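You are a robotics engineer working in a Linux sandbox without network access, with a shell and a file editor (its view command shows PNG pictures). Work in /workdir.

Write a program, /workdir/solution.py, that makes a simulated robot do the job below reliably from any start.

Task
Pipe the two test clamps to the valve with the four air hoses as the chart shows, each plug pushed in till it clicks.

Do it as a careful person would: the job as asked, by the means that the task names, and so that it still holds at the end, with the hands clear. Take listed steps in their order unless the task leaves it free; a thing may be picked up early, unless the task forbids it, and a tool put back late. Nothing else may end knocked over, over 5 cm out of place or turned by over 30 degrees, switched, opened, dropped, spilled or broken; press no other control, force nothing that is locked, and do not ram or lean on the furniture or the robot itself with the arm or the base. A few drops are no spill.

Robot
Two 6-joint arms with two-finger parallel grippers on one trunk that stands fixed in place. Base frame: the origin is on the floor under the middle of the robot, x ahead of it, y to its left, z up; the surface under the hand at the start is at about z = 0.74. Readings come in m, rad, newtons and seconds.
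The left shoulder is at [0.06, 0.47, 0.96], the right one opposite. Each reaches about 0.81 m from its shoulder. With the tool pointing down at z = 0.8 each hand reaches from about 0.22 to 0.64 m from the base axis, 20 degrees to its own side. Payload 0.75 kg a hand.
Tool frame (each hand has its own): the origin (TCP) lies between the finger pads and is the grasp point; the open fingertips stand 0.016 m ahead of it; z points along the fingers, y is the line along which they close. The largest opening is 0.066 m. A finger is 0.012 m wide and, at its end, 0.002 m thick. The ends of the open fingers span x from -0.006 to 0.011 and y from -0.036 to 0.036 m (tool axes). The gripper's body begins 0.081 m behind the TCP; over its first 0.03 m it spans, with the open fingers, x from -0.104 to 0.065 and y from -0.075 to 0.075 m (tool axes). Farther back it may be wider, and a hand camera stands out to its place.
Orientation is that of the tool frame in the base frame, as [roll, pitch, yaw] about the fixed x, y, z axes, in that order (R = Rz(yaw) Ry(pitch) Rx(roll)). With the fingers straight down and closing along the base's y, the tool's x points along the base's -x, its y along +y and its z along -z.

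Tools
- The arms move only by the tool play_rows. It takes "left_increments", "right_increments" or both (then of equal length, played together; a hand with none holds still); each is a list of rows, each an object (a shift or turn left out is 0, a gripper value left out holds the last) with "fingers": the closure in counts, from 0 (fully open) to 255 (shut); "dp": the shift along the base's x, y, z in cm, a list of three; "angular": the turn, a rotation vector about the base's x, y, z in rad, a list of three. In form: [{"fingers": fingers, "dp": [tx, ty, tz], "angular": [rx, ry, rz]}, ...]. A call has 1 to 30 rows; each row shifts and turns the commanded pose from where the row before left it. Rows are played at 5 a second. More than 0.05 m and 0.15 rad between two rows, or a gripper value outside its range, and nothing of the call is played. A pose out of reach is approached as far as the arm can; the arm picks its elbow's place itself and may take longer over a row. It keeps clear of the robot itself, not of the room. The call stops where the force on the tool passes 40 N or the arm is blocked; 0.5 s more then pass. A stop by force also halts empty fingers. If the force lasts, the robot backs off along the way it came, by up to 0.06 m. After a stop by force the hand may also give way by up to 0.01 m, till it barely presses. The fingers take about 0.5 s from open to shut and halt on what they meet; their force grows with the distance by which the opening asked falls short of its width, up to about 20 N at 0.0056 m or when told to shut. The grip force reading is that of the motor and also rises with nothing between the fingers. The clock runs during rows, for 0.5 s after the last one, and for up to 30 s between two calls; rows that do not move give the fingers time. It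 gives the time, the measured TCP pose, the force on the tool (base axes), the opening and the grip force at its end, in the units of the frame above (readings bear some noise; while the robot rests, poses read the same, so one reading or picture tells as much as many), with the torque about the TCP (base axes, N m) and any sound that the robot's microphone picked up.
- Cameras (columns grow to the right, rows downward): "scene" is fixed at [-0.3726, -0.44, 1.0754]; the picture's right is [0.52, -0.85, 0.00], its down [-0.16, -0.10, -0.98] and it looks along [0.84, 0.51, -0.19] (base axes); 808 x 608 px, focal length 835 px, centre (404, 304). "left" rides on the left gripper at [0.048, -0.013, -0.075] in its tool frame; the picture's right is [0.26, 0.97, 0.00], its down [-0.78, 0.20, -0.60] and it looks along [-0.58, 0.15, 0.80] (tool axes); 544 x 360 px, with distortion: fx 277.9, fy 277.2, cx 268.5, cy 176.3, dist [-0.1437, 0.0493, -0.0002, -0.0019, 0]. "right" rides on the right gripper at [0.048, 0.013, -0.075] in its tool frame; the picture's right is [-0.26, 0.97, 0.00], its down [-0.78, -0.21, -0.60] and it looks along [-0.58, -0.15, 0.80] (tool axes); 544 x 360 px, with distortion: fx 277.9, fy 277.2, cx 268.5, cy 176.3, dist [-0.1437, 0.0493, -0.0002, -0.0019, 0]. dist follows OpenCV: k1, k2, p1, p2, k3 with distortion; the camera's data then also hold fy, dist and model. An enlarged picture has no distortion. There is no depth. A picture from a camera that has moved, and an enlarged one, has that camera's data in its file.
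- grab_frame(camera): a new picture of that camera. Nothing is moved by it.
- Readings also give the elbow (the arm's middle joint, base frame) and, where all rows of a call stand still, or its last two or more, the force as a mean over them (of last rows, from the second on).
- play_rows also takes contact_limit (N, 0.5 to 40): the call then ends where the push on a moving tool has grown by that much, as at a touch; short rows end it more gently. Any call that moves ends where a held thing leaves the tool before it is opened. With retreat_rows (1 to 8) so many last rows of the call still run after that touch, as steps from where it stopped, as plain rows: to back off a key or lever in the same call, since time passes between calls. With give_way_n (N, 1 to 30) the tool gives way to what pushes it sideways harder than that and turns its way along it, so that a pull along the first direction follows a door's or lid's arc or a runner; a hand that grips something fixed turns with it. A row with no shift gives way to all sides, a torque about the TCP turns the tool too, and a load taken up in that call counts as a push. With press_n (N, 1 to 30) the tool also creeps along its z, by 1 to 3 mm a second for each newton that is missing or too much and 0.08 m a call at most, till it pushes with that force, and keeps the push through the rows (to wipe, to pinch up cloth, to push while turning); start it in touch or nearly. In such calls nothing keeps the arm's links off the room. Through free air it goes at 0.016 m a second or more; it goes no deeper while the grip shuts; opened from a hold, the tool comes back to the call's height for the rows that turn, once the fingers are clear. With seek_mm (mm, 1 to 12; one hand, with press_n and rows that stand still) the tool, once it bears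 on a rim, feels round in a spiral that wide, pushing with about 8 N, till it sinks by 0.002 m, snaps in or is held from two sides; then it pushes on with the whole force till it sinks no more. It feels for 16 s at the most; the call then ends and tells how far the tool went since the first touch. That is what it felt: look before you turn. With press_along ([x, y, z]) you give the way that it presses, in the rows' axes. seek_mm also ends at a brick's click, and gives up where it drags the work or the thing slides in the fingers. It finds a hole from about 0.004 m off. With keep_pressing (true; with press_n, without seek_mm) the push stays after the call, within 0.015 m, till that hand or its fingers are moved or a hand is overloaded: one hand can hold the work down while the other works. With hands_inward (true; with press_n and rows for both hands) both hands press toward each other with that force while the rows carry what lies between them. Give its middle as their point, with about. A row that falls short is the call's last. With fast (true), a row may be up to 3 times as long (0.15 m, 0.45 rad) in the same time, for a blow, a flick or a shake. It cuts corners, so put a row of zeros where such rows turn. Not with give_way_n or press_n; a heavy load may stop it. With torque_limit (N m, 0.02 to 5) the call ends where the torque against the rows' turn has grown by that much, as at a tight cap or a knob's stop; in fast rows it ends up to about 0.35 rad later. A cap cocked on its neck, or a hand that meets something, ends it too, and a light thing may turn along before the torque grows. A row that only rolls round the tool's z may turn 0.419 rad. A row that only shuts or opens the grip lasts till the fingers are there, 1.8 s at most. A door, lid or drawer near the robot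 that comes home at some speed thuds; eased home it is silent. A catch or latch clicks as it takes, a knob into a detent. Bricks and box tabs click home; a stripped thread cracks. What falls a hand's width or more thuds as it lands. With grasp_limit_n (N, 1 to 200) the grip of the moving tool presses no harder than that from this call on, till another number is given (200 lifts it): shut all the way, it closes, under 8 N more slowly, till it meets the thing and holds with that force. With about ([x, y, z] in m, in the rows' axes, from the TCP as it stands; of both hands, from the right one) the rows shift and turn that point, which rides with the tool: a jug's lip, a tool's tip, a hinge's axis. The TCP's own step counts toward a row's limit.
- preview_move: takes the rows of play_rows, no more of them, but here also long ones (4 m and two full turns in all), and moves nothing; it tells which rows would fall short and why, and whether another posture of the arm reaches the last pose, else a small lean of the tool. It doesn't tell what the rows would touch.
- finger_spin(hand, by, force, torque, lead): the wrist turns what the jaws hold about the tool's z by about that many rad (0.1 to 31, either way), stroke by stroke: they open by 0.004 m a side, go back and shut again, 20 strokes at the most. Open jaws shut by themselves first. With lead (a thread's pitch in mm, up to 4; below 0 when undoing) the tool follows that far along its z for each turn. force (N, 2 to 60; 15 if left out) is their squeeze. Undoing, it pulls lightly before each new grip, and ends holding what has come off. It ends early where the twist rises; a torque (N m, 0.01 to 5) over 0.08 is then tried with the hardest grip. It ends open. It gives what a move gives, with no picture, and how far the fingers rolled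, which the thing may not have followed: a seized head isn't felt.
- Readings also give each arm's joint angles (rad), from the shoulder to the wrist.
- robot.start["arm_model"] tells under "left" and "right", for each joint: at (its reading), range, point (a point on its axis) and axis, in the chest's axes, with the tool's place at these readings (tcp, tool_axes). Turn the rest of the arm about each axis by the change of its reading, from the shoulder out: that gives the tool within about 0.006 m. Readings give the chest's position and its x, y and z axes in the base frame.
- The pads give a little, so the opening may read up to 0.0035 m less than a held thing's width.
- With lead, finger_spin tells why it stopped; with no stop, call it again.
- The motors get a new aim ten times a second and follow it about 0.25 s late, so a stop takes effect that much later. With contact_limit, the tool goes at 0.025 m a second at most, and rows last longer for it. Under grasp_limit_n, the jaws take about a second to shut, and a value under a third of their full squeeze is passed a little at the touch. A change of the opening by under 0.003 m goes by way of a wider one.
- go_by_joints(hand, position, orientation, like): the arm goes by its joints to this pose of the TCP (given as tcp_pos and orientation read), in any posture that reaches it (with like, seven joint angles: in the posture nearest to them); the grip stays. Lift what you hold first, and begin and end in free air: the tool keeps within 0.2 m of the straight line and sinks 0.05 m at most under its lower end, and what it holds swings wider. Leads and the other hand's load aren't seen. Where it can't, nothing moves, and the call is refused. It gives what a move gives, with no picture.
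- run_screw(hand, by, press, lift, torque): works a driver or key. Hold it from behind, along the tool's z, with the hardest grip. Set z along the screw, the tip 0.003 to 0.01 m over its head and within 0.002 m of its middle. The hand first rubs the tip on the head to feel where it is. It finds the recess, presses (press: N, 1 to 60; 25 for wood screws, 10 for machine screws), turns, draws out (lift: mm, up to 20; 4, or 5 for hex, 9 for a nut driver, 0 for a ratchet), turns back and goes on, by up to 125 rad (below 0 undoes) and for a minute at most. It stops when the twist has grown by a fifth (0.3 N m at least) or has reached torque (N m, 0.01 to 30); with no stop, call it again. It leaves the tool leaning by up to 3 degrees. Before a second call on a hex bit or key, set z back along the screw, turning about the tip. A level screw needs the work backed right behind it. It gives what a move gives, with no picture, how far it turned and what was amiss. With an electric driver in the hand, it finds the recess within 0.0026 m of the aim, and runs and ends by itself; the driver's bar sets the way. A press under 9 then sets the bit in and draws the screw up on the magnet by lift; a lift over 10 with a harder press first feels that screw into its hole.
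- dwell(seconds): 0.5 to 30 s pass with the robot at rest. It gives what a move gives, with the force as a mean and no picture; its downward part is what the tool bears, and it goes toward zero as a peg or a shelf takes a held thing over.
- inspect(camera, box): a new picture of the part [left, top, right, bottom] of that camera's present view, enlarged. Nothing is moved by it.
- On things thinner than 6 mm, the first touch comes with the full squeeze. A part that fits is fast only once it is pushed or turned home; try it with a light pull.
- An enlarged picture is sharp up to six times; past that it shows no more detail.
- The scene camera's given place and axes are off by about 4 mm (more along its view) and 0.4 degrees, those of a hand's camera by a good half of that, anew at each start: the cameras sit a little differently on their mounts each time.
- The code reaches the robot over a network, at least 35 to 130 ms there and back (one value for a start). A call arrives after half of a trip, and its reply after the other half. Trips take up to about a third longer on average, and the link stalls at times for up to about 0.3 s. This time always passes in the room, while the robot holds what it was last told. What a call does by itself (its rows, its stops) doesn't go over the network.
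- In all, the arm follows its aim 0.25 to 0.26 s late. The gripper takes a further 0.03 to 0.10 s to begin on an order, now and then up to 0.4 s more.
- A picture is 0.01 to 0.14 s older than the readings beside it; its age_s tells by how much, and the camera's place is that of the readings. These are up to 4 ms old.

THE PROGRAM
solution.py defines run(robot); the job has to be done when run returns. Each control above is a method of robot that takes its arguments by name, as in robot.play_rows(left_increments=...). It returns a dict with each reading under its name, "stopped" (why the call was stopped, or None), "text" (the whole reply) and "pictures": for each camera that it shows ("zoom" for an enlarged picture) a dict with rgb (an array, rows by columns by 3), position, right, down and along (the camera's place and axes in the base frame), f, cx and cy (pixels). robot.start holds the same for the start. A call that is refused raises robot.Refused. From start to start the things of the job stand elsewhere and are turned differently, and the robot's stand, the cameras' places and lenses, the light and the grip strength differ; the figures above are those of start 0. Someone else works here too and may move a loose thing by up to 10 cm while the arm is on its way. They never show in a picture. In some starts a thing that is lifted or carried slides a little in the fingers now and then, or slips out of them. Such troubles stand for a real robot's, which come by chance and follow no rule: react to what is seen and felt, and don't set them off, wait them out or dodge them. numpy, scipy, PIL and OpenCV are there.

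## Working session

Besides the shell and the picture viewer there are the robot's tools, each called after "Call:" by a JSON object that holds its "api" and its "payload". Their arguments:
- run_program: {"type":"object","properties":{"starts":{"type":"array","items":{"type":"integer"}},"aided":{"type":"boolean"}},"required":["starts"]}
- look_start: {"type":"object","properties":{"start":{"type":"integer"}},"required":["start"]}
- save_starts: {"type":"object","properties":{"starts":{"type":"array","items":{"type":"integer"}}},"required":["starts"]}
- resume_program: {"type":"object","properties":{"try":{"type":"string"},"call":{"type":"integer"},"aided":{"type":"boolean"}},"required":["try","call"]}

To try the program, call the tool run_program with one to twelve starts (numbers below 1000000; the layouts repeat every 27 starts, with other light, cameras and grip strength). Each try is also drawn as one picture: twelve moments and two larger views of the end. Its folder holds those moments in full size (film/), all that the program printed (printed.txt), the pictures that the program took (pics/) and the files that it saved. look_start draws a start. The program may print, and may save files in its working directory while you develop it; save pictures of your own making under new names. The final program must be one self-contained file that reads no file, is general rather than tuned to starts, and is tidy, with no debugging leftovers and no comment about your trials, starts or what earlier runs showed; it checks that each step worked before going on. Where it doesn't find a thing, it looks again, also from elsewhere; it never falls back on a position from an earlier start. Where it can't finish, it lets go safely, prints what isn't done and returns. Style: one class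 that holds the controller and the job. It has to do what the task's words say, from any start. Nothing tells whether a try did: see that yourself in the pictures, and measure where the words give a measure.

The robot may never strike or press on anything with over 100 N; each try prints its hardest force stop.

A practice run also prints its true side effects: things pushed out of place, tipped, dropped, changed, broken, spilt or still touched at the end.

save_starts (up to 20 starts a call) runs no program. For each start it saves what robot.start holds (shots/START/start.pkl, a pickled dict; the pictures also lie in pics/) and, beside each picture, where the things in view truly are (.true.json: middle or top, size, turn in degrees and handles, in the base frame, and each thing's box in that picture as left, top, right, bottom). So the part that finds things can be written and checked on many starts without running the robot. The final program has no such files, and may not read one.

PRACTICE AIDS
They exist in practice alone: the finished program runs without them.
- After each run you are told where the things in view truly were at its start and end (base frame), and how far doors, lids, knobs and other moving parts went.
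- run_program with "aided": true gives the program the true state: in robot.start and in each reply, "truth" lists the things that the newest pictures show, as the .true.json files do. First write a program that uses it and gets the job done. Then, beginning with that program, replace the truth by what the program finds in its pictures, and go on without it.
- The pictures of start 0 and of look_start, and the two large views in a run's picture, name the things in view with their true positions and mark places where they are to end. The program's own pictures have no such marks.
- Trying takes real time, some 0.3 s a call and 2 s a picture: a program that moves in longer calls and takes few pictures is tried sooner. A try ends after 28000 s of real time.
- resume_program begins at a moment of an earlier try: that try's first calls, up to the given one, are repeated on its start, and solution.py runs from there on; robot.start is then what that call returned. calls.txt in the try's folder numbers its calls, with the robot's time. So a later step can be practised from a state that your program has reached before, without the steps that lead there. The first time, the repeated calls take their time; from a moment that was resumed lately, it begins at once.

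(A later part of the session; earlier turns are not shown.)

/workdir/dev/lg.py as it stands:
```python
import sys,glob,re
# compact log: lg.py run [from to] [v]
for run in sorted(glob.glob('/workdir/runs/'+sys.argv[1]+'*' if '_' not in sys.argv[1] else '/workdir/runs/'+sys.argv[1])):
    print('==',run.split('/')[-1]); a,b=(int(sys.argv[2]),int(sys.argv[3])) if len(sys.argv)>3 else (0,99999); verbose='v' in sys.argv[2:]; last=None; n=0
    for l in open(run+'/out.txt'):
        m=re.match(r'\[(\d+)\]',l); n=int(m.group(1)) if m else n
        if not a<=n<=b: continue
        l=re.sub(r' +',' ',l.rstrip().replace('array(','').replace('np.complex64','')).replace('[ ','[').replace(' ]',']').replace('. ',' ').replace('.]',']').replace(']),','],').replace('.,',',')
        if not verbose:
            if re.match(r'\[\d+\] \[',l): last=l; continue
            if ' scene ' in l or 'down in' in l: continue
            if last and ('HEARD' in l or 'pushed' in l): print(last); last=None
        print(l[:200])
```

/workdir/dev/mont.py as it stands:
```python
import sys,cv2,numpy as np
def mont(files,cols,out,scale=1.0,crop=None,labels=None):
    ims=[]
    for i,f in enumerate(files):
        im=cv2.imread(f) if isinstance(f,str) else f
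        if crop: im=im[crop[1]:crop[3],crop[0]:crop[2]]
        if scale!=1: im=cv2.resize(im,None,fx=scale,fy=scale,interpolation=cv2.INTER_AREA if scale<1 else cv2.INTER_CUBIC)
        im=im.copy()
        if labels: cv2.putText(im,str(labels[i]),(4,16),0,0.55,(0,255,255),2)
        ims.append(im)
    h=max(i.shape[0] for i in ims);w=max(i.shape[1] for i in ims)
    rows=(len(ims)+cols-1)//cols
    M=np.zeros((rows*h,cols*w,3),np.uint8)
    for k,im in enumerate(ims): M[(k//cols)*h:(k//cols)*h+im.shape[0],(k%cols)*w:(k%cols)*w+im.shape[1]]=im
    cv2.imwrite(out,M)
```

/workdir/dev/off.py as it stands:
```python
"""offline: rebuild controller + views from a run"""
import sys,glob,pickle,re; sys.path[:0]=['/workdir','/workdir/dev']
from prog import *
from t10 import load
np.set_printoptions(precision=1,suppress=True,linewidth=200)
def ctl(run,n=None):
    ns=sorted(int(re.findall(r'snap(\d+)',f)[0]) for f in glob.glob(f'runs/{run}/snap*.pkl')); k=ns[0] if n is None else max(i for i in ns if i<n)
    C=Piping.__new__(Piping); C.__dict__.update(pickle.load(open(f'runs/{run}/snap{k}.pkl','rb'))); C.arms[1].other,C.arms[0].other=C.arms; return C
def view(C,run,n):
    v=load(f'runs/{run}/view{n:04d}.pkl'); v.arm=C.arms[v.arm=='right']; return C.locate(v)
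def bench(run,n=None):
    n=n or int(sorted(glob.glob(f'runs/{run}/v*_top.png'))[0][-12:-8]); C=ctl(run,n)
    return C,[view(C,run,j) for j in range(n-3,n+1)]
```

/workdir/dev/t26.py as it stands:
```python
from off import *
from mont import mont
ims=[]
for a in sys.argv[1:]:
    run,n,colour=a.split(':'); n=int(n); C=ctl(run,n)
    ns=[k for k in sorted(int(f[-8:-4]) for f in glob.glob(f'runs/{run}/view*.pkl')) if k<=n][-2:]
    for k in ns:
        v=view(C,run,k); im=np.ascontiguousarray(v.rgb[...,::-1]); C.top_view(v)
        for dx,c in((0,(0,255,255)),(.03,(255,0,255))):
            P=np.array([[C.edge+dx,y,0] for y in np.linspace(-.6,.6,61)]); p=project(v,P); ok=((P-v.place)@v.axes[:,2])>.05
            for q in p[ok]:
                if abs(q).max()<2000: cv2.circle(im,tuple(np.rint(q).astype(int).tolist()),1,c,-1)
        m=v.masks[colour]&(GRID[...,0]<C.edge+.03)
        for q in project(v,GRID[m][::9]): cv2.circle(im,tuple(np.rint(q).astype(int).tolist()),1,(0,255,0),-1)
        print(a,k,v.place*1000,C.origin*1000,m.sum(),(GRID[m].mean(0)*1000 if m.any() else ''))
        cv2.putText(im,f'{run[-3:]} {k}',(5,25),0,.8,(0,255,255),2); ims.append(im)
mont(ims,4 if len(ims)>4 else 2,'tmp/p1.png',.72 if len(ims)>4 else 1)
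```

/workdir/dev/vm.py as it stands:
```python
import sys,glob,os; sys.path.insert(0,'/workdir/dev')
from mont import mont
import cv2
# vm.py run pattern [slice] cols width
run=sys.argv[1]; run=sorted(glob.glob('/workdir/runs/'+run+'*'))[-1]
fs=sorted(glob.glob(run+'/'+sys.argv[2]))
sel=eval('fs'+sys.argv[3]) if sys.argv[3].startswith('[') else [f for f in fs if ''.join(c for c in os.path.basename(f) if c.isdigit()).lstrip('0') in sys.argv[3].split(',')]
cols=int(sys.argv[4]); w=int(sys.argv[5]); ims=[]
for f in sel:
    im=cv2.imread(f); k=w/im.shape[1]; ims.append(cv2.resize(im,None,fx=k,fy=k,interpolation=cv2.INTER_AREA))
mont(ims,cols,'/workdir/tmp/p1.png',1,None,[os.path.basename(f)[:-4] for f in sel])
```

```bash
cd /workdir; python3 dev/sm.py 062 | sed 's/([0-9-]*,[0-9-]*)//g; s/  */ /g'; python3 dev/lg.py 062_start153 480 770 | cut -c1-230 | grep -v "ROUND\|under \|end \[" | tail -62
```

```text
062_start120 38:~red HANGS 85:B2 HANGS HANGS 177:BELTSHUT 236:~black 274:A1 PINNED ? ? ? !old on the blue hose where it was seen') 314:~green 347:B1 PINNED HANGS HANGS HANGS HANGS !black plug has shifted in the fingers') 462:B1 HANGS HANGS HANGS HANGS 569:SILLOPEN 622:A2 687:BELTOPEN 740:A1 806:SILLSHUT END fitted 8 t 1258.2 real 2208
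062_start126 38:~black 73:B1 HANGS HANGS HANGS HANGS 179:SILLOPEN 232:A1 299:SILLSHUT 352:A2 !left fingers do not hold what they should') 374:A2 PINNED FAIL FAIL FAIL FAIL !green plug does not click into A2') 503:A2 570:BELTOPEN 622:B2 FAIL 708:BELTSHUT END fitted 8 t 978.1 real 1747
062_start130 38:~green PINNED 96:B2 !red plug has shifted in the fingers') 152:B2 218:BELTSHUT 270:A2 340:BELTOPEN 392:~blue 427:B1 HANGS HANGS HANGS HANGS 534:SILLOPEN 585:A1 653:SILLSHUT END fitted 8 t 972.6 real 1678
062_start134 38:~red HANGS 87:~black PINNED 145:B2 212:BELTSHUT 266:~blue PINNED 321:B1 PINNED HANGS HANGS HANGS HANGS FAIL FAIL FAIL FAIL !black plug does not click into B1') !left arm was stopped: stopped in row 3 (left hand): the force on 496:B1 PINNED HANGS HANGS HANGS HANGS 630:SILLOPEN 685:~green PINNED 740:A1 PINNED 835:SILLSHUT 887:A2 950:BELTOPEN END fitted 8 t 1337.2 real 2412
062_start147 38:B2 105:BELTSHUT 154:~black PINNED 210:~blue PINNED 267:A1 PINNED 352:SILLSHUT 405:A2 PINNED 496:BELTOPEN 550:B1 HANGS HANGS HANGS HANGS 654:SILLOPEN END fitted 8 t 964.6 real 1730
062_start153 38:~black 72:B1 HANGS HANGS HANGS HANGS 181:SILLOPEN 232:A1 300:SILLSHUT 352:A2 PINNED !right arm was stopped: stopped in row 1 (right hand): the held t !left arm fell short') !left arm fell short') !left arm fell short') !right arm fell short') 396:~red PINNED 450:~green NOPIN HANGS 499:A2 HANGS FAIL 596:BELTOPEN 649:B2 !right arm was stopped: stopped in row 14 (right hand): the arm w 680:B2 !right arm was stopped: stopped in row 13 (right hand): the arm w 710:B2 !right arm was stopped: stopped in row 13 (right hand): the arm w 741:B2 !right arm was stopped: stopped in row 13 (right hand): the arm w if s._setbacks>=CAP: raise SystemError('cap') SystemError: cap
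062_start157 38:~green PINNED HANGS 109:B2 173:BELTSHUT 224:B1 HANGS HANGS HANGS HANGS 330:SILLOPEN 384:A2 451:BELTOPEN 500:~blue 535:A1 599:SILLSHUT END fitted 8 t 899.2 real 1587
062_start161 38:~red 72:B2 140:BELTSHUT 193:~black PINNED 251:~blue PINNED 307:~green PINNED 363:B1 !old on the blue hose where it was seen') 385:A1 PINNED 476:SILLSHUT 528:B1 HANGS HANGS HANGS HANGS !black plug has shifted in the fingers') 622:A2 PINNED 711:BELTOPEN 764:B1 HANGS HANGS HANGS HANGS 872:SILLOPEN END fitted 8 t 1315.9 real 2247
062_start174 38:B2 104:~red <thud> 133:BELTSHUT 182:~black PINNED 239:A1 PINNED ? ? ? !old on the blue hose where it was seen') 285:A2 PINNED FAIL FAIL BEHIND 400:BELTOPEN 453:~blue 486:B1 PINNED HANGS HANGS HANGS HANGS 613:SILLOPEN 663:~blue 698:A1 766:SILLSHUT END fitted 8 t 1082.4 real 1858
062_start188 38:~red HANGS 88:B2 HANGS 169:BELTSHUT 221:~black PINNED 278:B1 PINNED HANGS HANGS HANGS HANGS 405:SILLOPEN 458:~green PINNED 516:A1 PINNED 605:SILLSHUT 658:A2 727:BELTOPEN END fitted 8 t 1056.5 real 1919
062_start201 38:~red HANGS 86:B2 152:BELTSHUT ? 204:~black PINNED 262:A2 PINNED 348:BELTOPEN 402:A1 ? ? ? !old on the blue hose where it was seen') 420:A1 ? ? ? !old on the blue hose where it was seen') 438:~blue ? 472:A1 539:SILLSHUT 590:B1 HANGS HANGS HANGS HANGS 698:SILLOPEN END fitted 8 t 971.7 real 1683
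062_start215 38:~red HANGS 87:~black PINNED 144:B2 211:BELTSHUT FAIL 286:B1 PINNED HANGS HANGS HANGS HANGS 415:SILLOPEN 466:~green PINNED 523:A1 PINNED 616:SILLSHUT 666:A2 736:BELTOPEN END fitted 8 t 1101.4 real 1939
[586] [14.3 -0.1 -0.1 -0.1 -0.2 0.3] F [3.5 4.3 1.9] gap 13.7 tip [14.5 0 0 0]
[586] pushed True 13.7 bias [0 0.5 1]
[586] let go right [-16.7 -27.1 53.2 -0.1 12.7 17.3] gap 13.7
[596] ATTEMPT plug_in ['green', 'BELT OPEN']
[596] take right 0.0075 [-96 -383 17 -64 25 0] cost 0.0
[600] close [-94.2 -383.9 17 -64.9 25 0] open 25 cost 0.0
[611] taken err [1 2 4.2 0.2 -0 0.4] gap 13.4 grip 32.9
[618] held [3 0.1 11.3 25.5 0.2] port [-0.2 -254.6 40.2] pose [-59.3 -254.4 51.9 -0.1 25 0.1] gap 13.4 share 0.58
[620] held [2.6 0 12.2 21.9 1.1] port [-0.1 -254.4 40.2] pose [-53.2 -254.1 53.5 -0 25.3 0.2] gap 13.4 share 0.61
[626] push from [-3.4 -0.6 -0.1 -0.1 -0 -0.2] mouth [-34.2 -254.5 54 0 21.9 0] F [-2.7 -2.5 1.6]
[637] [11.6 0.7 -0.1 0 -0.3 -0.2] F [-18.6 -4.1 3.6] gap 13.4 tip [10.5 0 1 0]
[638] HEARD heard: snap
[640] [15.1 0.5 -0.1 -0.1 -0.2 -0.2] F [0.8 1 -3.7] gap 13.4 tip [14.5 0 0 0]
[640] pushed True 14.2 bias [0 0.5 1.6]
[640] let go right [-19.1 -254.1 53.9 -0.1 21.7 -0.2] gap 13.4
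[649] ATTEMPT plug_in ['red', 'B2']
[649] take right 0.0075 [-126.8 -474.2 17 96 25 0] cost 0.0
[654] close [-122.9 -471.9 17 101.3 25 0] open 25 cost 0.0
[665] taken err [2.5 -1.3 5.1 0.2 -0.2 -0.9] gap 13.7 grip 32.9
[667] TEXT the right forearm leant on something, up to 31 N
[667] STOPPED stopped in row 14 (right hand): the arm was blocked (forearm on something outside); the commanded pose is now the measured one
[667] RECOVER RuntimeError('the right arm was stopped: stopped in row 14 (right hand): the arm was blocked (forearm on something outside); the commanded pose is now the measured one')
[669] let go right [-121 -472.3 26.8 101.9 24.6 -1] gap 13.7
[680] ATTEMPT plug_in ['red', 'B2']
[680] take right 0.0075 [-119.8 -476.2 17 96 25 0] cost 0.0
[685] close [-118.1 -472.4 17 98.8 25 0] open 25 cost 0.0
[695] taken err [3.4 -2.3 4.8 -0.6 -0.3 -0.8] gap 13.4 grip 32.6
[697] TEXT the right forearm leant on something, up to 16 N
[697] STOPPED stopped in row 13 (right hand): the arm was blocked (forearm on something outside); the commanded pose is now the measured one
[697] RECOVER RuntimeError('the right arm was stopped: stopped in row 13 (right hand): the arm was blocked (forearm on something outside); the commanded pose is now the measured one')
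[699] let go right [-113.9 -475.5 24.9 98 24.4 -0.8] gap 13.4
[710] ATTEMPT plug_in ['red', 'B2']
[710] take right 0.0075 [-114.9 -478.2 17 92 25 0] cost 0.0
[715] close [-113 -473.2 17 98.3 25 0] open 25 cost 0.0
[726] taken err [2.9 -0.9 4 -0.6 0.1 -0.6] gap 13.4 grip 32.9
[728] TEXT the right forearm leant on something, up to 18 N
[728] STOPPED stopped in row 13 (right hand): the arm was blocked; the commanded pose is now the measured one
[728] RECOVER RuntimeError('the right arm was stopped: stopped in row 13 (right hand): the arm was blocked; the commanded pose is now the measured one')
[730] let go right [-110.4 -474.8 24.6 97.5 24.9 -0.6] gap 13.4
[741] ATTEMPT plug_in ['red', 'B2']
[741] take right 0.0075 [-111.8 -478.2 17 96 25 0] cost 0.0
[746] close [-109.5 -474.4 17 97.8 25 0] open 25 cost 0.0
[757] taken err [2.7 -2.1 4 0 -0.3 -0.5] gap 13.7 grip 32.6
[759] TEXT the right forearm leant on something, up to 23 N
[759] STOPPED stopped in row 13 (right hand): the arm was blocked; the commanded pose is now the measured one
[759] RECOVER RuntimeError('the right arm was stopped: stopped in row 13 (right hand): the arm was blocked; the commanded pose is now the measured one')
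[761] let go right [-105.8 -477.4 23.8 98.2 24.8 -0.7] gap 13.7
[764] Traceback (most recent call last):
 File "/workdir/dev/tracer.py", line 151, in main
 script(C) if script else C.work()
 ~~~~~~^^
 File "/workdir/prog.py", line 1218, in work
 self.pipe()
 ~~~~~~~~~^^
 File "/workdir/prog.py", line 1212, in pipe
 self.recover()
 ~~~~~~~~~~~~^^
 File "/workdir/dev/tracer.py", line 126, in recover
 if s._setbacks>=CAP: raise SystemError('cap')
 ^^^^^^^^^^^^^^^^^^^^^^^^
SystemError: cap
```

```bash
cd /workdir; python3 dev/lg.py 062_start153 350 500 | cut -c1-260 | grep -v "ROUND\|end \[" | head -60; python3 dev/vm.py 062_start153 'v*top.png' '[5:13]' 2 700
```

```text
== 062_start153
[352] under red {'green'}
[352] under green {'red'}
[352] ATTEMPT plug_in ['green', 'A2']
[352] take left 0.0075 [-231.2 127.1 17.1 300 -20 0] cost 0.0
[357] close [-229.9 125.3 17.1 305.3 -20 0] open 25 cost 0.0
[368] taken err [1.3 -2.1 2.9 -360 0.5 0] gap 13.4 grip 33.5
[368] PINNED ['red']
[368] take right 0.0075 [-109.2 -94.7 17 -56 25 0] cost 3.0
[372] close [-112.1 -88.4 17.1 -57.3 25 0] open 20 cost 3.0
[381] STOPPED stopped in row 1 (right hand): the held thing left the tool; the commanded pose is now the measured one
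[381] RECOVER RuntimeError('the right arm was stopped: stopped in row 1 (right hand): the held thing left the tool; the commanded pose is now the measured one')
[382] TEXT left hand out of reach, approached as far as the arm can: row 3 (row 3: the arm would meet the other arm; short by 0.006 m and 0.0 rad)
[382] JOINTS [0.977, 0.548, 0.0, 1.822, -0.024, 1.145, 0.007] [1.115, 1.079, 0.0, 0.819, -0.386, 1.44, 2.19]
[382] RECOVER RuntimeError('the left arm fell short')
[383] TEXT left hand out of reach, approached as far as the arm can: row 2 (row 2: the arm would meet the other arm; short by 0.024 m and 0.035 rad)
[383] JOINTS [0.977, 0.546, 0.0, 1.822, -0.024, 1.145, 0.007] [1.115, 1.079, 0.0, 0.819, -0.386, 1.44, 2.19]
[383] RECOVER RuntimeError('the left arm fell short')
[383] let go left [-229.1 125.2 45.4 -54.1 -20.2 -0.3] gap 13.4
[385] TEXT left hand out of reach, approached as far as the arm can: row 1 (row 1: the arm would meet the other arm; short by 0.025 m and 0.035 rad)
[385] JOINTS [0.977, 0.546, 0.0, 1.82, -0.024, 1.145, 0.007] [1.115, 1.079, 0.0, 0.82, -0.387, 1.44, 2.19]
[385] RECOVER RuntimeError('the left arm fell short')
[385] let go right [-114.8 -77.8 32.3 -56.5 24.6 1.7] gap 0.0
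[388] TEXT right hand out of reach, approached as far as the arm can: row 4 (row 4: the arm would meet the other arm; short by 0.005 m and 0.0 rad)
[388] JOINTS [0.967, 0.482, 0.0, 1.819, -0.028, 1.148, 0.014] [1.115, 1.124, 0.0, 0.555, -0.367, 1.721, 2.14]
[388] RECOVER RuntimeError('the right arm fell short')
[391] OFF right [-15.4 32.7 57.9 -2.9 -4.8 5.4] at [-83.1 -355 490 -90 -35 6.4] sag [0.2 -0.3 -0.4 0.9 -0.3 -0.1]
[396] under red {'green'}
[396] under green {'red'}
[396] ATTEMPT shift ['red']
[396] tow plan right r 0.0075 [-74.7 -295 16 -80 0 0] open 25 cost 0.0 -> [-80 -370 20 -90 0 0] 3.3
[396] take left 0.0075 [-170.6 347.5 17.1 76 -20 0] cost 0.0
[400] close [-172.2 350.2 17.1 77.8 -20 0] open 25 cost 0.0
[411] taken err [2.6 1 3.2 -0.2 0.4 -0.8] gap 13.7 grip 33.1
[411] PINNED ['green']
[411] take right 0.0075 [-74.7 -295 16 -80 0 0] cost 0.0
[415] close [-72.9 -295.4 16 -82 0 0] open 25 cost 0.0
[426] taken err [1.5 0.7 2.9 0.1 0.1 0.2] gap 13.7 grip 32.6
[429] let go left [-169.5 351 21.6 77.6 -19.5 -1.1] gap 13.7
[440] tail fine
[440] let go right [-77.1 -370.5 18.5 -89.9 0 0.3] gap 13.7
[450] under red {'green'}
[450] under green {'red'}
[450] ATTEMPT shift ['green']
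[450] tow plan right r 0.0075 [-121.8 -97.5 16 -60 0 0] open 20 cost 3.0 -> [-60 -250 20 -65 0 0] 2.3
[450] NOPIN ['red']
[450] take right 0.0075 [-121.8 -97.5 16 -60 0 0] cost 3.0
[454] close [-119.6 -100.2 16 -60.4 0 0] open 20 cost 2.5
[465] taken err [0.4 0.6 1.8 -0.4 -0.3 0.2] gap 13.7 grip 33.2
[474] HANGS
[481] shot laid [('blue', -13, 80, 41, 0), ('blue', -15, 260, 41, 0), ('black', -12, 30, 41, 0), ('black', -14, 200, 41, -1), ('green', -60, -459, 9, -89), ('green', -79, 8, 50, 83), ('red', -121, -46
[488] tail fine
[488] let go right [-91 0 33.5 86.2 25.6 0.4] gap 13.7
[499] ATTEMPT plug_in ['green', 'A2']
[499] take right 0.0075 [-63.1 -458.8 17 -88 25 0] cost 0.0
```

View /workdir/tmp/p1.png

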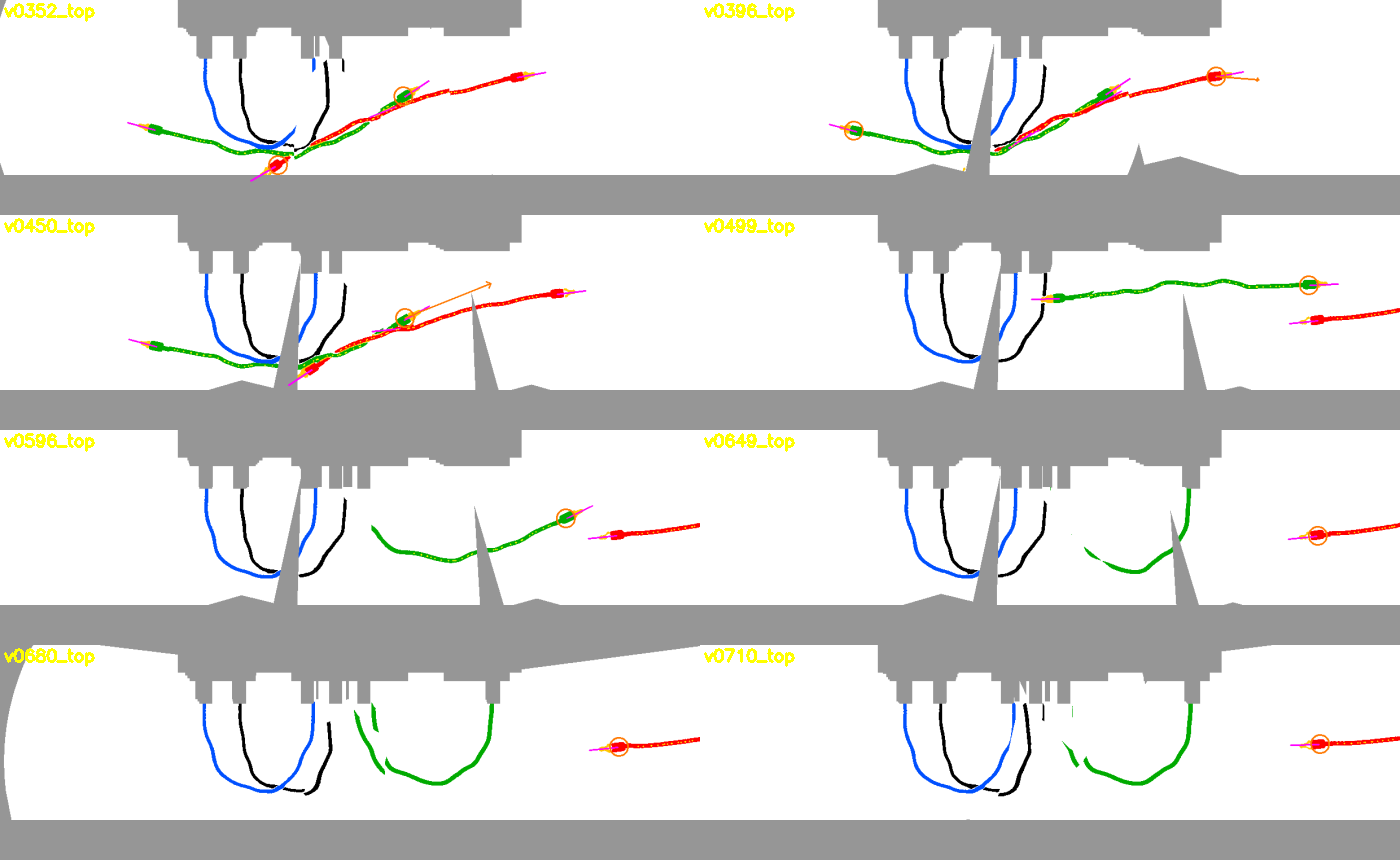

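View /workdir/runs/062_start153/film.png

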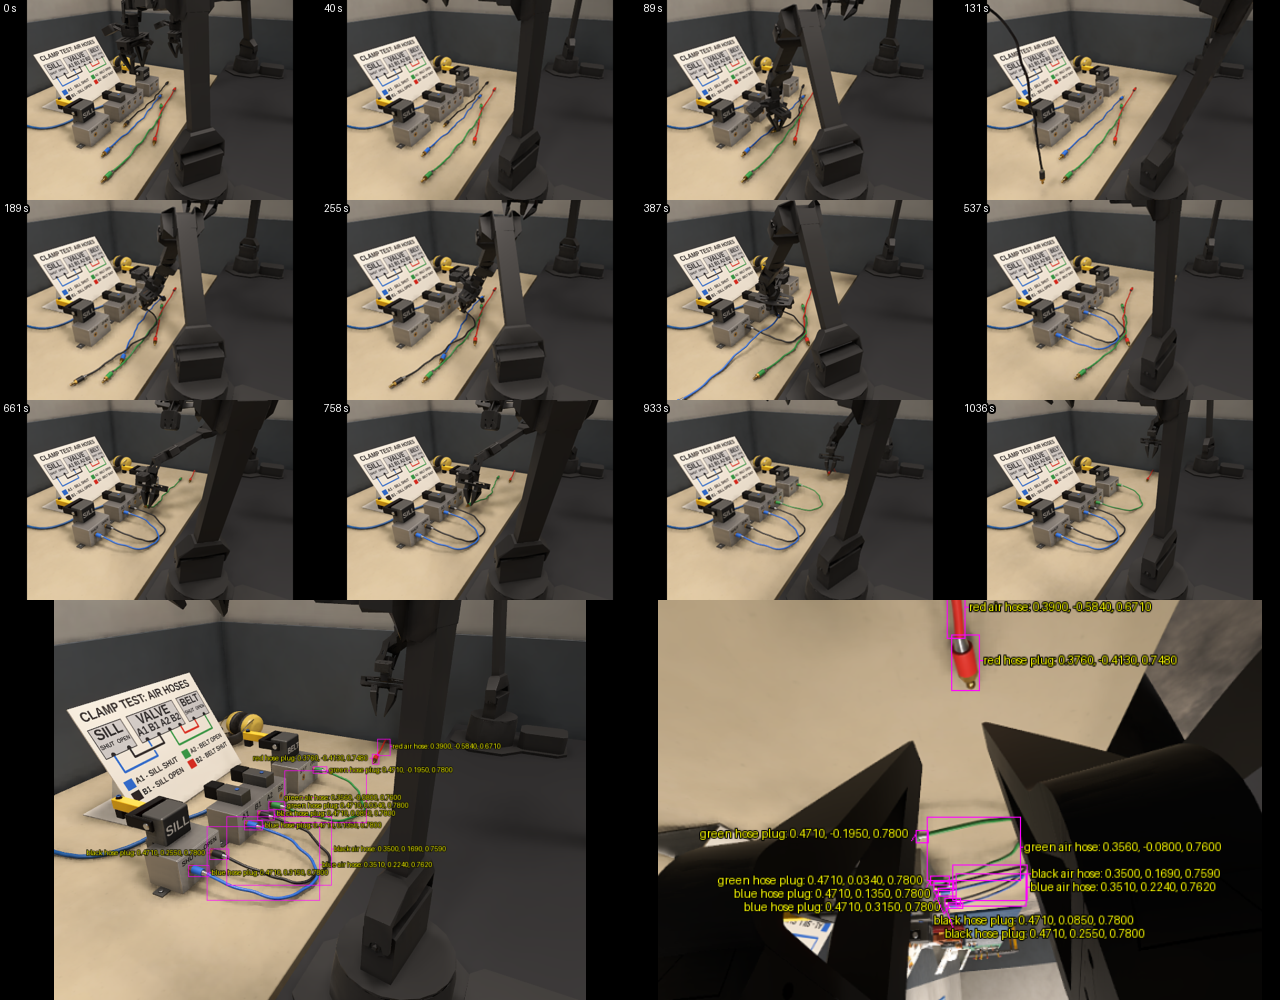

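```bash
cd /workdir; for a in "062_start134 321 496" "062_start161 528 622" "062_start126 374 503" "062_start130 96 152" "062_start120 347 462"; do python3 dev/lg.py $a | cut -c1-170 | grep "==\|held\|pushed\|RECOVER\|taken\|STOPPED\|OFF\|PINNED\|let go" | head -22; done; grep -n "HANGS" runs/062_start157/out.txt runs/062_start126/out.txt | tr '\n' ' '
```

```text
== 062_start134
[337] taken err [1.2 1.1 0.4 -0.3 -0.3 0.3] gap 13.4 grip 32.6
[337] PINNED ['blue']
[351] taken err [2.3 -5.9 8.5 -0.4 -0.4 -0.6] gap 13.7 grip 33.6
[355] let go right [-94.5 -94.5 20.6 -98.6 -20.4 0.7] gap 13.4
[415] held [5.6 -0.6 13.4 24.3 1.8] port [0.8 25.6 40.3] pose [-61.6 25.8 52.3 -0.1 25 -5.1] gap 13.4 share 0.54
[418] held [6.2 -0.3 12.4 24.7 0.8] port [2.2 25.7 39.4] pose [-48.8 25.3 55.4 -0.2 24.4 -5.9] gap 13.4 share 0.53
[432] pushed False 1.8 bias [0 -0.5 1]
[435] held [6.8 -1.8 11.7 26.6 -1.4] port [1.9 25.9 39.5] pose [-53.4 26.2 57.8 -0.3 25.2 -7.5] gap 13.4 share 0.52
[438] held [6.8 -1.8 11.7 26.8 -1.5] port [1.9 25.9 40] pose [-45.1 30.5 55.2 0 26.7 -5] gap 13.4 share 0.45
[449] pushed False -1.9 bias [0 -0.5 1]
[452] held [6.4 -2 11.7 24.7 -2] port [0.4 25.6 40.1] pose [-56.2 25.7 54.8 0.1 26.9 -4.3] gap 13.4 share 0.52
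[455] held [6.7 -1.9 11.3 24.9 -2.3] port [1.3 25.5 39.7] pose [-45.4 29.9 53.4 0 24.9 -5] gap 13.4 share 0.43
[467] pushed False -5.0 bias [0 -0.5 1]
[470] held [6.4 -1.5 11.5 16.7 -1.2] port [1.8 25.8 40] pose [-49.6 31 54.6 0.4 25.3 -6.5] gap 13.2 share 0.41
[472] held [6.4 -1.3 11.4 16.5 -1.3] port [1.8 25.3 39.7] pose [-41.6 34.1 51.1 0.3 16.8 -11.7] gap 13.2 share 0.38
[484] pushed False -5.1 bias [0 -0.5 1]
[484] RECOVER RuntimeError('the black plug does not click into B1')
[486] STOPPED stopped in row 3 (left hand): the force on the tool passed its limit at 40 N (the readings are from after the stop); the commanded pose is now the measured 
[486] RECOVER RuntimeError('the left arm was stopped: stopped in row 3 (left hand): the force on the tool passed its limit at 40 N (the readings are from after the stop);
[486] let go left [-66.2 21 29.7 -20.5 25.9 -0.3] gap 0.0
== 062_start161
[543] taken err [3.2 -3.1 6.5 -0.3 -0.5 -0.8] gap 13.6 grip 32.4
[602] held [5.9 -0.5 10.7 9.6 -0.2] port [0.5 25.6 40.2] pose [-61 24.5 52.1 0.1 25.1 -5.1] gap 13.6 share 0.61
[605] held [5.3 -0.5 11.7 9 0.2] port [1 25.7 39.9] pose [-45.7 29.6 53.7 0.1 9.8 -18.3] gap 13.6 share 0.63
[610] RECOVER RuntimeError('the black plug has shifted in the fingers')
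[612] let go left [-68.9 23.8 24.7 -20.3 25.2 -0] gap 13.8
== 062_start126
[390] taken err [2.4 -0.4 2.5 -0.4 -0.3 -0.5] gap 13.3 grip 30.1
[390] PINNED ['red']
[404] taken err [1.4 4.2 9.7 -0.1 -0.5 1.2] gap 13.3 grip 30.1
[408] let go left [-163.7 149.4 22.2 102 -20.5 -0.8] gap 13.3
[429] held [6.7 0.8 11.6 19.1 -1.1] port [1.1 -25 39.9] pose [-61.6 -25.8 53.1 0.1 25.2 9.3] gap 13.3 share 0.60
[432] held [6.5 0.7 11.8 17.8 -0.7] port [2 -24.9 39.8] pose [-46.5 -27.1 54.8 -0.1 19.3 14.3] gap 13.3 share 0.56
[443] pushed False -4.1 bias [0 0.5 1]
[446] held [7 0.8 11.2 17.2 -0.7] port [1.7 -24.7 39.7] pose [-54.3 -27.1 59.3 -0.1 18.2 15.5] gap 13.3 share 0.57
[449] held [6.6 0.7 11.7 16 -0.6] port [1.6 -24.8 39.8] pose [-45.2 -28.3 54.7 -0.1 17.3 15.1] gap 13.3 share 0.58
[458] pushed False -3.7 bias [0 0.5 1]
[462] held [6.9 0.8 11.1 15.3 -0.7] port [2 -25.1 39.8] pose [-51.5 -25.5 54.7 -0 16.4 16.4] gap 13.3 share 0.58
[464] held [6.9 0.8 11.1 15.2 -0.7] port [1.7 -25 39.7] pose [-44.9 -26.9 52.7 -0.1 15.6 16.9] gap 13.3 share 0.60
[475] pushed False -4.1 bias [0 0.5 1]
[479] held [7 0.9 11 15.3 -0.7] port [1.9 -24.9 39.8] pose [-49.6 -29.4 53.8 0.1 15.5 17.3] gap 13.3 share 0.59
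[482] held [7 0.8 11.1 15.1 -0.6] port [1.3 -24.8 40.2] pose [-41.8 -29.7 51.5 -0.2 15.2 16.6] gap 13.3 share 0.58
[491] pushed False -3.6 bias [0 0.5 1]
[491] RECOVER RuntimeError('the green plug does not click into A2')
[493] let go right [-69.3 -23.2 26.9 20.5 25.2 0.1] gap 13.3
== 062_start130
[113] taken err [-2 9.3 5.4 0.7 1.5 -0.1] gap 13.9 grip 21.0
[132] held [12 -0.3 11.2 30.4 0.8] port [-0.3 -74.8 41] pose [-62.3 -74.3 51.8 0 25.2 0.3] gap 13.9 share 0.63
[136] held [11.9 -0.3 11.3 29.8 0.8] port [0.3 -74.6 40.7] pose [-44 -73.7 58.3 0.2 30.7 -0] gap 13.9 share 0.67
[140] RECOVER RuntimeError('the red plug has shifted in the fingers')
[142] let go right [-70.3 -74.3 24.6 20 25.2 0.4] gap 13.9
== 062_start120
[362] taken err [0.2 0.7 2.2 -359.9 0.1 -0.4] gap 4.6 grip 33.0
[362] PINNED ['blue']
[376] taken err [3.7 -3.2 5.8 -0 -0.6 -0.7] gap 13.6 grip 33.0
[380] let go right [-95.4 -164.6 23 -83.4 -0.4 -0] gap 4.3
[440] held [5.2 0.1 12.4 13.8 -0.1] port [0.7 25.2 41.2] pose [-62.3 24.6 52.5 -0.2 25 0.1] gap 13.6 share 0.57
[445] held [6.2 -0.6 12 6 0.7] port [1.1 25.3 40.7] pose [-44.2 25 56.7 -0.1 13.6 -0.1] gap 13.6 share 0.62
[450] RECOVER RuntimeError('the black plug has shifted in the fingers')
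[452] let go left [-68.2 26.2 24.1 -19.6 25.7 -0] gap 13.7
runs/062_start157/out.txt:28:[86]   HANGS runs/062_start157/out.txt:116:[254]   HANGS runs/062_start157/out.txt:118:[267]   HANGS runs/062_start157/out.txt:120:[280]   HANGS runs/062_start157/out.txt:122:[293]   HANGS runs/062_start126/out.txt:37:[103]   HANGS runs/062_start126/out.txt:39:[116]   HANGS runs/062_start126/out.txt:41:[129]   HANGS runs/062_start126/out.txt:43:[142]   HANGS 
```

```bash
cd /workdir; python3 dev/lg.py 062_start126 390 459 v | cut -c1-220 | grep -v "scene\|shot"; python3 dev/lg.py 062_start134 337 450 v | cut -c1-220 | grep -v "scene\|shot\|HANGS"; python3 - <<'E'
import cv2,glob,sys,pickle,numpy as np
sys.path[:0]=['dev']
from mont import mont
ims=[]
for r,a,b in(('126',391,433),('134',338,419),('130',97,137)):
    fs=[f for f in sorted(glob.glob(f'runs/062_start{r}/v*_fit.jpg')) if a<=int(f[-12:-8])<=b][-3:]
    for f in fs:
        im=cv2.imread(f); cv2.putText(im,r+' '+f[-12:-8],(5,25),0,.8,(0,255,255),2); ims.append(im)
mont(ims,3,'tmp/p1.png',.9)
E
```

```text
== 062_start126
[390] taken err [2.4 -0.4 2.5 -0.4 -0.3 -0.5] gap 13.3 grip 30.1
[390] PINNED ['red']
[390] take right 0.0075 [-102.1 -90 18.2 -68 25 8] cost 3.28
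[394] close [-102.5 -92.1 18.2 -69.7 25 8] open 20 cost 3.28
[403] down in 8 [(33.4, 1.5), (22.2, 2.6), (15.5, 1.4), (7.8, 9.3), (8.9, 2.2), (8.7, 3.8), (7.5, 12.2), (8.2, 1.6)]
[404] taken err [1.4 4.2 9.7 -0.1 -0.5 1.2] gap 13.3 grip 30.1
[408] let go left [-163.7 149.4 22.2 102 -20.5 -0.8] gap 13.3
[424] tail fine
[429] held [6.7 0.8 11.6 19.1 -1.1] port [1.1 -25 39.9] pose [-61.6 -25.8 53.1 0.1 25.2 9.3] gap 13.3 share 0.60
[432] held [6.5 0.7 11.8 17.8 -0.7] port [2 -24.9 39.8] pose [-46.5 -27.1 54.8 -0.1 19.3 14.3] gap 13.3 share 0.56
[437] push from [-4.7 0.1 -0.4 -0.2 -0.2 -0.2] mouth [-27.4 -28.1 53.6 0 17.8 15] F [-7.8 -8.3 1.9]
[438] [-4.7 0.8 -0.9 -0.1 -0.4 -0.2] F [-9.5 -9.4 1.9] gap 13.3 tip [-56.1 -2.9 -6 -170]
[439] [-4.4 1.1 -2.5 0.1 -0.2 0] F [-1.3 4.5 2] gap 13.3 tip [-52.7 -12.2 -7 -150]
[440] [-4.4 1 -2.6 0.2 -0.1 0] F [-8.3 0.1 1.4] gap 13.3 tip [-52.2 -13.1 -7 -148]
[441] [-4.2 0.6 -2.5 0.1 -0.1 -0.2] F [-11.5 -0.2 0.4] gap 13.3 tip [-52.7 -12.2 -7 -150]
[442] [-4.1 0.4 -2.6 0.4 -0.1 -0.2] F [-16.5 -3.5 1.7] gap 13.3 tip [-52.7 -12.2 -7 -150]
[443] [-4.3 0.7 -2.4 0.5 0.1 -0.5] F [3.2 4.2 0.1] gap 13.3 tip [-52.4 -12.7 -7 -149]
[443] pushed False -4.1 bias [0 0.5 1]
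[446] held [7 0.8 11.2 17.2 -0.7] port [1.7 -24.7 39.7] pose [-54.3 -27.1 59.3 -0.1 18.2 15.5] gap 13.3 share 0.57
[449] held [6.6 0.7 11.7 16 -0.6] port [1.6 -24.8 39.8] pose [-45.2 -28.3 54.7 -0.1 17.3 15.1] gap 13.3 share 0.58
[453] push from [-4.9 0.7 0.4 -0.3 -0.1 -0] mouth [-27.2 -28.3 54.7 0 16 16] F [-3 -5 0.5]
[454] [-3.9 1.3 -0.1 -0.2 -0.1 -0] F [-8.5 -9.2 2.1] gap 13.3 tip [-54.9 -7.3 -3 -161]
[455] [-3.8 1.2 -0.8 -0 -0.2 0] F [-2.7 2.5 2.1] gap 13.3 tip [-54.2 -8.1 -4 -157]
[456] [-3.7 1 -1.7 0.1 -0.2 0.2] F [-5.2 3.3 1.6] gap 13.3 tip [-50.5 -14.5 -5 -142]
[457] [-3.7 0.7 -1.7 0.2 -0.2 0.1] F [-14 -5 0.9] gap 13.3 tip [-50.5 -15.5 -5 -142]
[458] [-4.1 1.1 -1.7 0.1 -0.4 0.3] F [1.7 1.1 0.3] gap 13.3 tip [-50.1 -14.9 -5 -141]
[458] pushed False -3.7 bias [0 0.5 1]
== 062_start134
[337] taken err [1.2 1.1 0.4 -0.3 -0.3 0.3] gap 13.4 grip 32.6
[337] PINNED ['blue']
[337] take left 0.0075 [-88.3 210.7 17 88 25 0] cost 3.0
[341] close [-91.6 214.1 17 85.7 25 0] open 17 cost 4.0
[350] down in 8 [(35.2, -2.4), (25.0, 1.3), (17.4, 2.4), (11.1, 2.1), (7.8, 2.9), (7.5, 5.6), (6.8, 13.4), (7.9, -1.7)]
[351] taken err [2.3 -5.9 8.5 -0.4 -0.4 -0.6] gap 13.7 grip 33.6
[355] let go right [-94.5 -94.5 20.6 -98.6 -20.4 0.7] gap 13.4
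[415] held [5.6 -0.6 13.4 24.3 1.8] port [0.8 25.6 40.3] pose [-61.6 25.8 52.3 -0.1 25 -5.1] gap 13.4 share 0.54
[418] held [6.2 -0.3 12.4 24.7 0.8] port [2.2 25.7 39.4] pose [-48.8 25.3 55.4 -0.2 24.4 -5.9] gap 13.4 share 0.53
[424] push from [-5.3 -1.3 -1.7 -0.1 -0.2 0.1] mouth [-29.4 26.7 54.1 0 24.7 -7] F [-10.1 8.8 4]
[425] [-5.2 -1.7 -1.8 -0.3 -0.2 0.2] F [-12.6 10.5 1.9] gap 13.4 tip [1.4 -0 -5 4]
[426] [-2.1 -0.8 -1.7 -0.2 0.1 -0.1] F [-3.9 -2.3 0.2] gap 13.4 tip [4.3 2 -4 6]
[427] [-1.9 -0.8 -1.8 -0.5 0.1 -0.1] F [-8.8 3.3 1.8] gap 13.4 tip [4.3 2 -4 6]
[428] [-1.3 -0.8 -1.7 -0.5 0.1 0.2] F [-15.8 10.2 0.4] gap 13.4 tip [5.3 2 -4 6]
[429] [-0.8 -1 -1.7 -0.4 0.1 0] F [-12.6 -2 0] gap 13.4 tip [5.3 2 -4 6]
[430] [1.7 -0.3 -1.4 -0.4 0.3 -0.1] F [-14.4 -1.2 0.8] gap 13.4 tip [8.4 2 -4 4]
[431] [1.8 -0.5 -1.2 -0.6 0.1 -0.1] F [-22.3 9 -0.1] gap 13.4 tip [8.4 2 -4 4]
[432] [1.6 0.2 -1.5 -0.5 0.1 0] F [-0.3 -3.2 1.5] gap 13.4 tip [8.4 2 -4 4]
[432] pushed False 1.8 bias [0 -0.5 1]
[435] held [6.8 -1.8 11.7 26.6 -1.4] port [1.9 25.9 39.5] pose [-53.4 26.2 57.8 -0.3 25.2 -7.5] gap 13.4 share 0.52
[438] held [6.8 -1.8 11.7 26.8 -1.5] port [1.9 25.9 40] pose [-45.1 30.5 55.2 0 26.7 -5] gap 13.4 share 0.45
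[442] push from [-4.5 -0.4 0.3 0.3 -0 -0.1] mouth [-29.3 28.9 55.7 0 26.8 -4] F [-7 9.5 1.4]
[443] [-3.5 -0.3 0.4 -0.1 0 0.1] F [-7.6 8.5 1.8] gap 13.4 tip [3.5 1 -2 -2]
[444] [-3.1 -1 -1.1 -0.2 -0.1 0.2] F [-9.6 11.1 2.6] gap 13.4 tip [4.5 1 -3 0]
[445] [-3 -1 -1.3 -0.2 -0.3 0.1] F [-5.4 1.5 0.9] gap 13.4 tip [4.5 1 -3 0]
[446] [-2.7 -1 -1.3 -0.3 -0.3 0.1] F [-8.1 -0 1.2] gap 13.4 tip [4.5 1 -3 0]
[447] [-2.4 -1.1 -1.5 -0.3 -0.1 0.1] F [-8.5 -1.2 0.4] gap 13.4 tip [4.5 1 -3 0]
[448] [-1.9 -0.8 -1 -0.5 -0 0.2] F [-13.6 3.6 -0.7] gap 13.4 tip [5.5 1.5 -3 -1]
[449] [-1.2 -0.2 -0.9 -0.7 0.1 0.3] F [2 -4.2 0.2] gap 13.4 tip [6.5 1.5 -2 -1]
[449] pushed False -1.9 bias [0 -0.5 1]
```

View /workdir/tmp/p1.png

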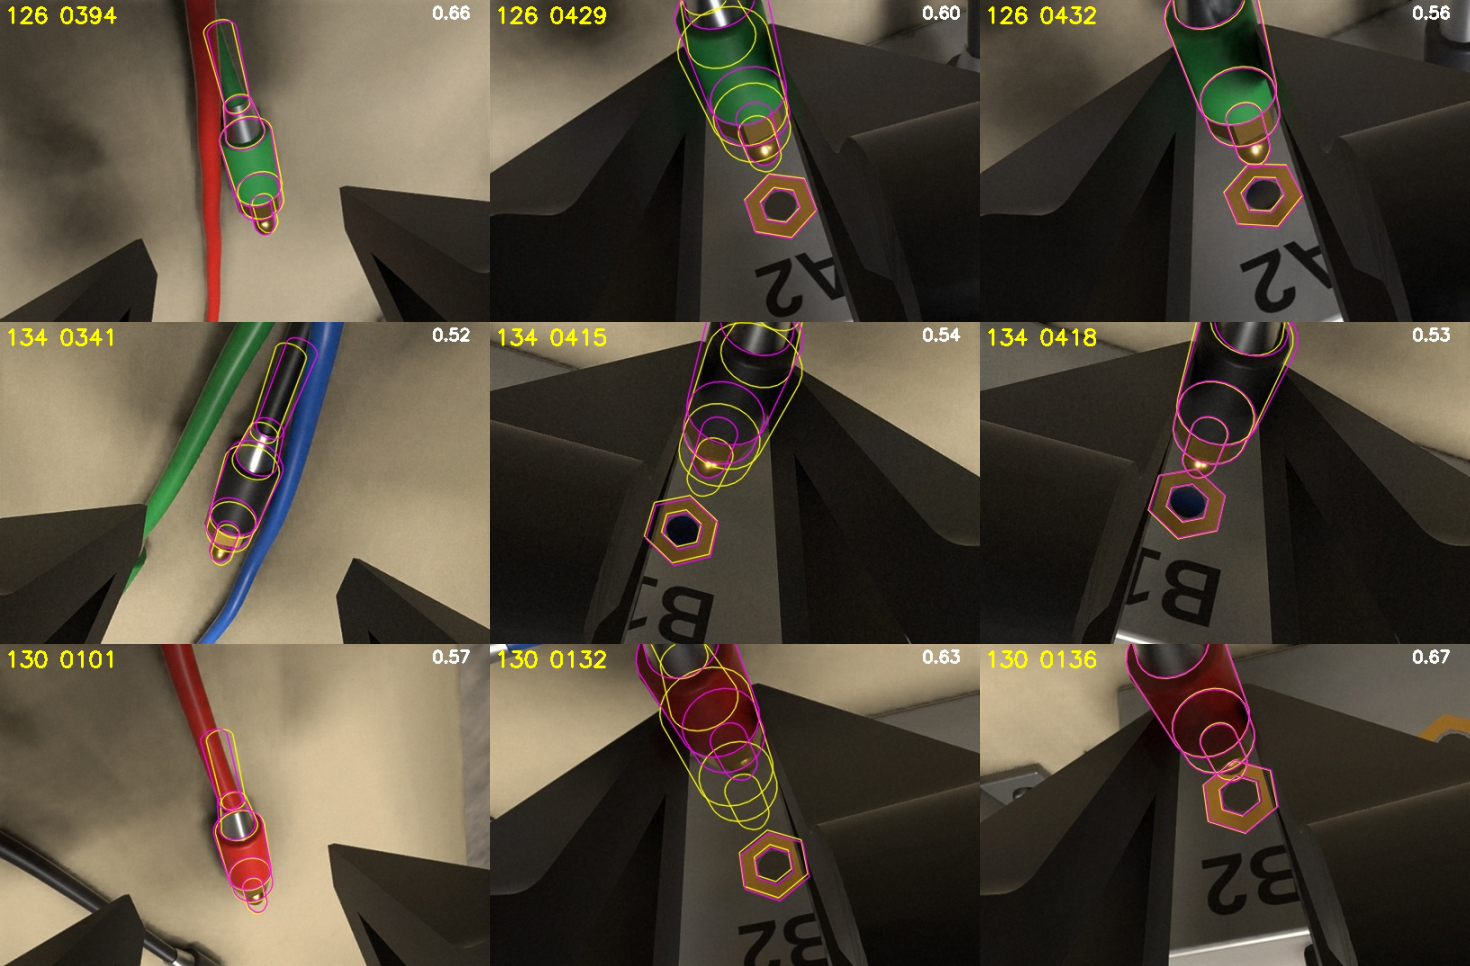

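```bash
cd /workdir; sed -i 's/if k<=n\]\[-2:\]/if k<=n][-4:]/' dev/t26.py; python3 dev/t26.py 062_start157:254:black 062_start126:103:black; cat > dev/t28.py <<'E'
import glob,re,numpy as np
rows=[]
for f in glob.glob('runs/05[2-9]*/out.txt')+glob.glob('runs/06*/out.txt'):
    te=None; held=None; first=False
    for l in open(f):
        num=lambda s:[float(x) for x in re.findall(r'-?\d+\.?\d*',s)]
        if 'taken err' in l: te=num(l.split('taken err')[1].split(']')[0]); first=True; held=None
        elif ' held [' in l and first: held=num(l.split('held')[1].split(']')[0])
        elif ('pushed' in l or 'shifted in' in l) and first and held:
            rows.append((te[2],held[0],held[2],held[3],'True' in l,f[5:-8],l.split(']')[0])); first=False
a=np.array([r[:5] for r in rows],float); print(len(a),a[:,4].mean())
for i,(name,bins) in enumerate([('dz',[-9,1,2,3,4,5,6,7,20]),('x',[-9,0,1,2,3,4,5,6,7,20]),('z',[0,9,10,11,12,13,20]),('tilt',[0,10,15,18,21,24,27,30,50])]):
    print(name,[(b,int(((a[:,i]>=b)&(a[:,i]<c)).sum()),int(((a[:,i]>=b)&(a[:,i]<c)&(a[:,4]==0)).sum())) for b,c in zip(bins,bins[1:])])
for r in rows:
    if not r[4]: print(r)
E
python3 dev/t28.py
```

```text
062_start157:254:black 250 [-248.3 -271.6  544.9] [434.6  58.3 739.8] 0 
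062_start157:254:black 251 [-248.4 -271.6  544.8] [434.6  58.3 739.8] 0 
062_start157:254:black 253 [-245.6  -65.6  514.6] [434.6  58.3 739.8] 401 [-225.2  417.3    5. ]
062_start157:254:black 254 [-245.6  -65.5  514.7] [434.6  58.3 739.8] 0 
062_start126:103:black 99 [-253.  -269.8  542.9] [484.1  56.6 739.5] 0 
062_start126:103:black 100 [-253.2 -269.8  542.4] [484.1  56.6 739.5] 0 
062_start126:103:black 102 [-245.3  -67.3  521.7] [484.1  56.6 739.5] 1708 [-230.5  390.     5. ]
062_start126:103:black 103 [-245.3  -67.1  521.8] [484.1  56.6 739.5] 0 
326 0.9478527607361963
dz [(-9, 2, 0), (1, 24, 1), (2, 62, 0), (3, 65, 4), (4, 90, 3), (5, 45, 3), (6, 24, 3), (7, 14, 3)]
x [(-9, 1, 0), (0, 15, 1), (1, 59, 2), (2, 94, 3), (3, 77, 1), (4, 43, 3), (5, 24, 2), (6, 10, 4), (7, 3, 1)]
z [(0, 2, 1), (9, 7, 0), (10, 57, 3), (11, 140, 9), (12, 93, 4), (13, 27, 0)]
tilt [(0, 3, 2), (10, 7, 0), (15, 17, 3), (18, 42, 2), (21, 161, 5), (24, 50, 2), (27, 41, 3), (30, 5, 0)]
(3.9, 5.1, 7.3, 18.6, False, '052_start26', '[396')
(1.7, 4.1, 11.1, 27.0, False, '052_start26', '[499')
(8.3, 2.0, 12.1, 21.8, False, '052_start26', '[558')
(5.4, 11.9, 11.3, 29.8, False, '062_start130', '[140')
(6.4, 6.1, 11.5, 15.8, False, '062_start174', '[354')
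(4.9, 0.9, 11.5, 29.8, False, '061_start105', '[263')
(6.5, 5.3, 11.7, 9.0, False, '062_start161', '[610')
(5.8, 6.2, 12.0, 6.0, False, '062_start120', '[450')
(4.7, 4.8, 10.3, 22.1, False, '060_start71', '[174')
(3.5, 2.7, 10.3, 18.5, False, '062_start215', '[249')
(3.6, 2.7, 11.0, 16.0, False, '062_start153', '[562')
(5.9, 4.8, 10.9, 21.3, False, '060_start80', '[138')
(6.2, 1.5, 11.1, 26.0, False, '060_start80', '[287')
(8.5, 6.2, 12.4, 24.7, False, '062_start134', '[432')
(3.6, 3.1, 11.7, 21.8, False, '061_start104', '[173')
(9.7, 6.5, 11.8, 17.8, False, '062_start126', '[443')
(4.4, 1.4, 12.4, 23.2, False, '062_start126', '[672')
```

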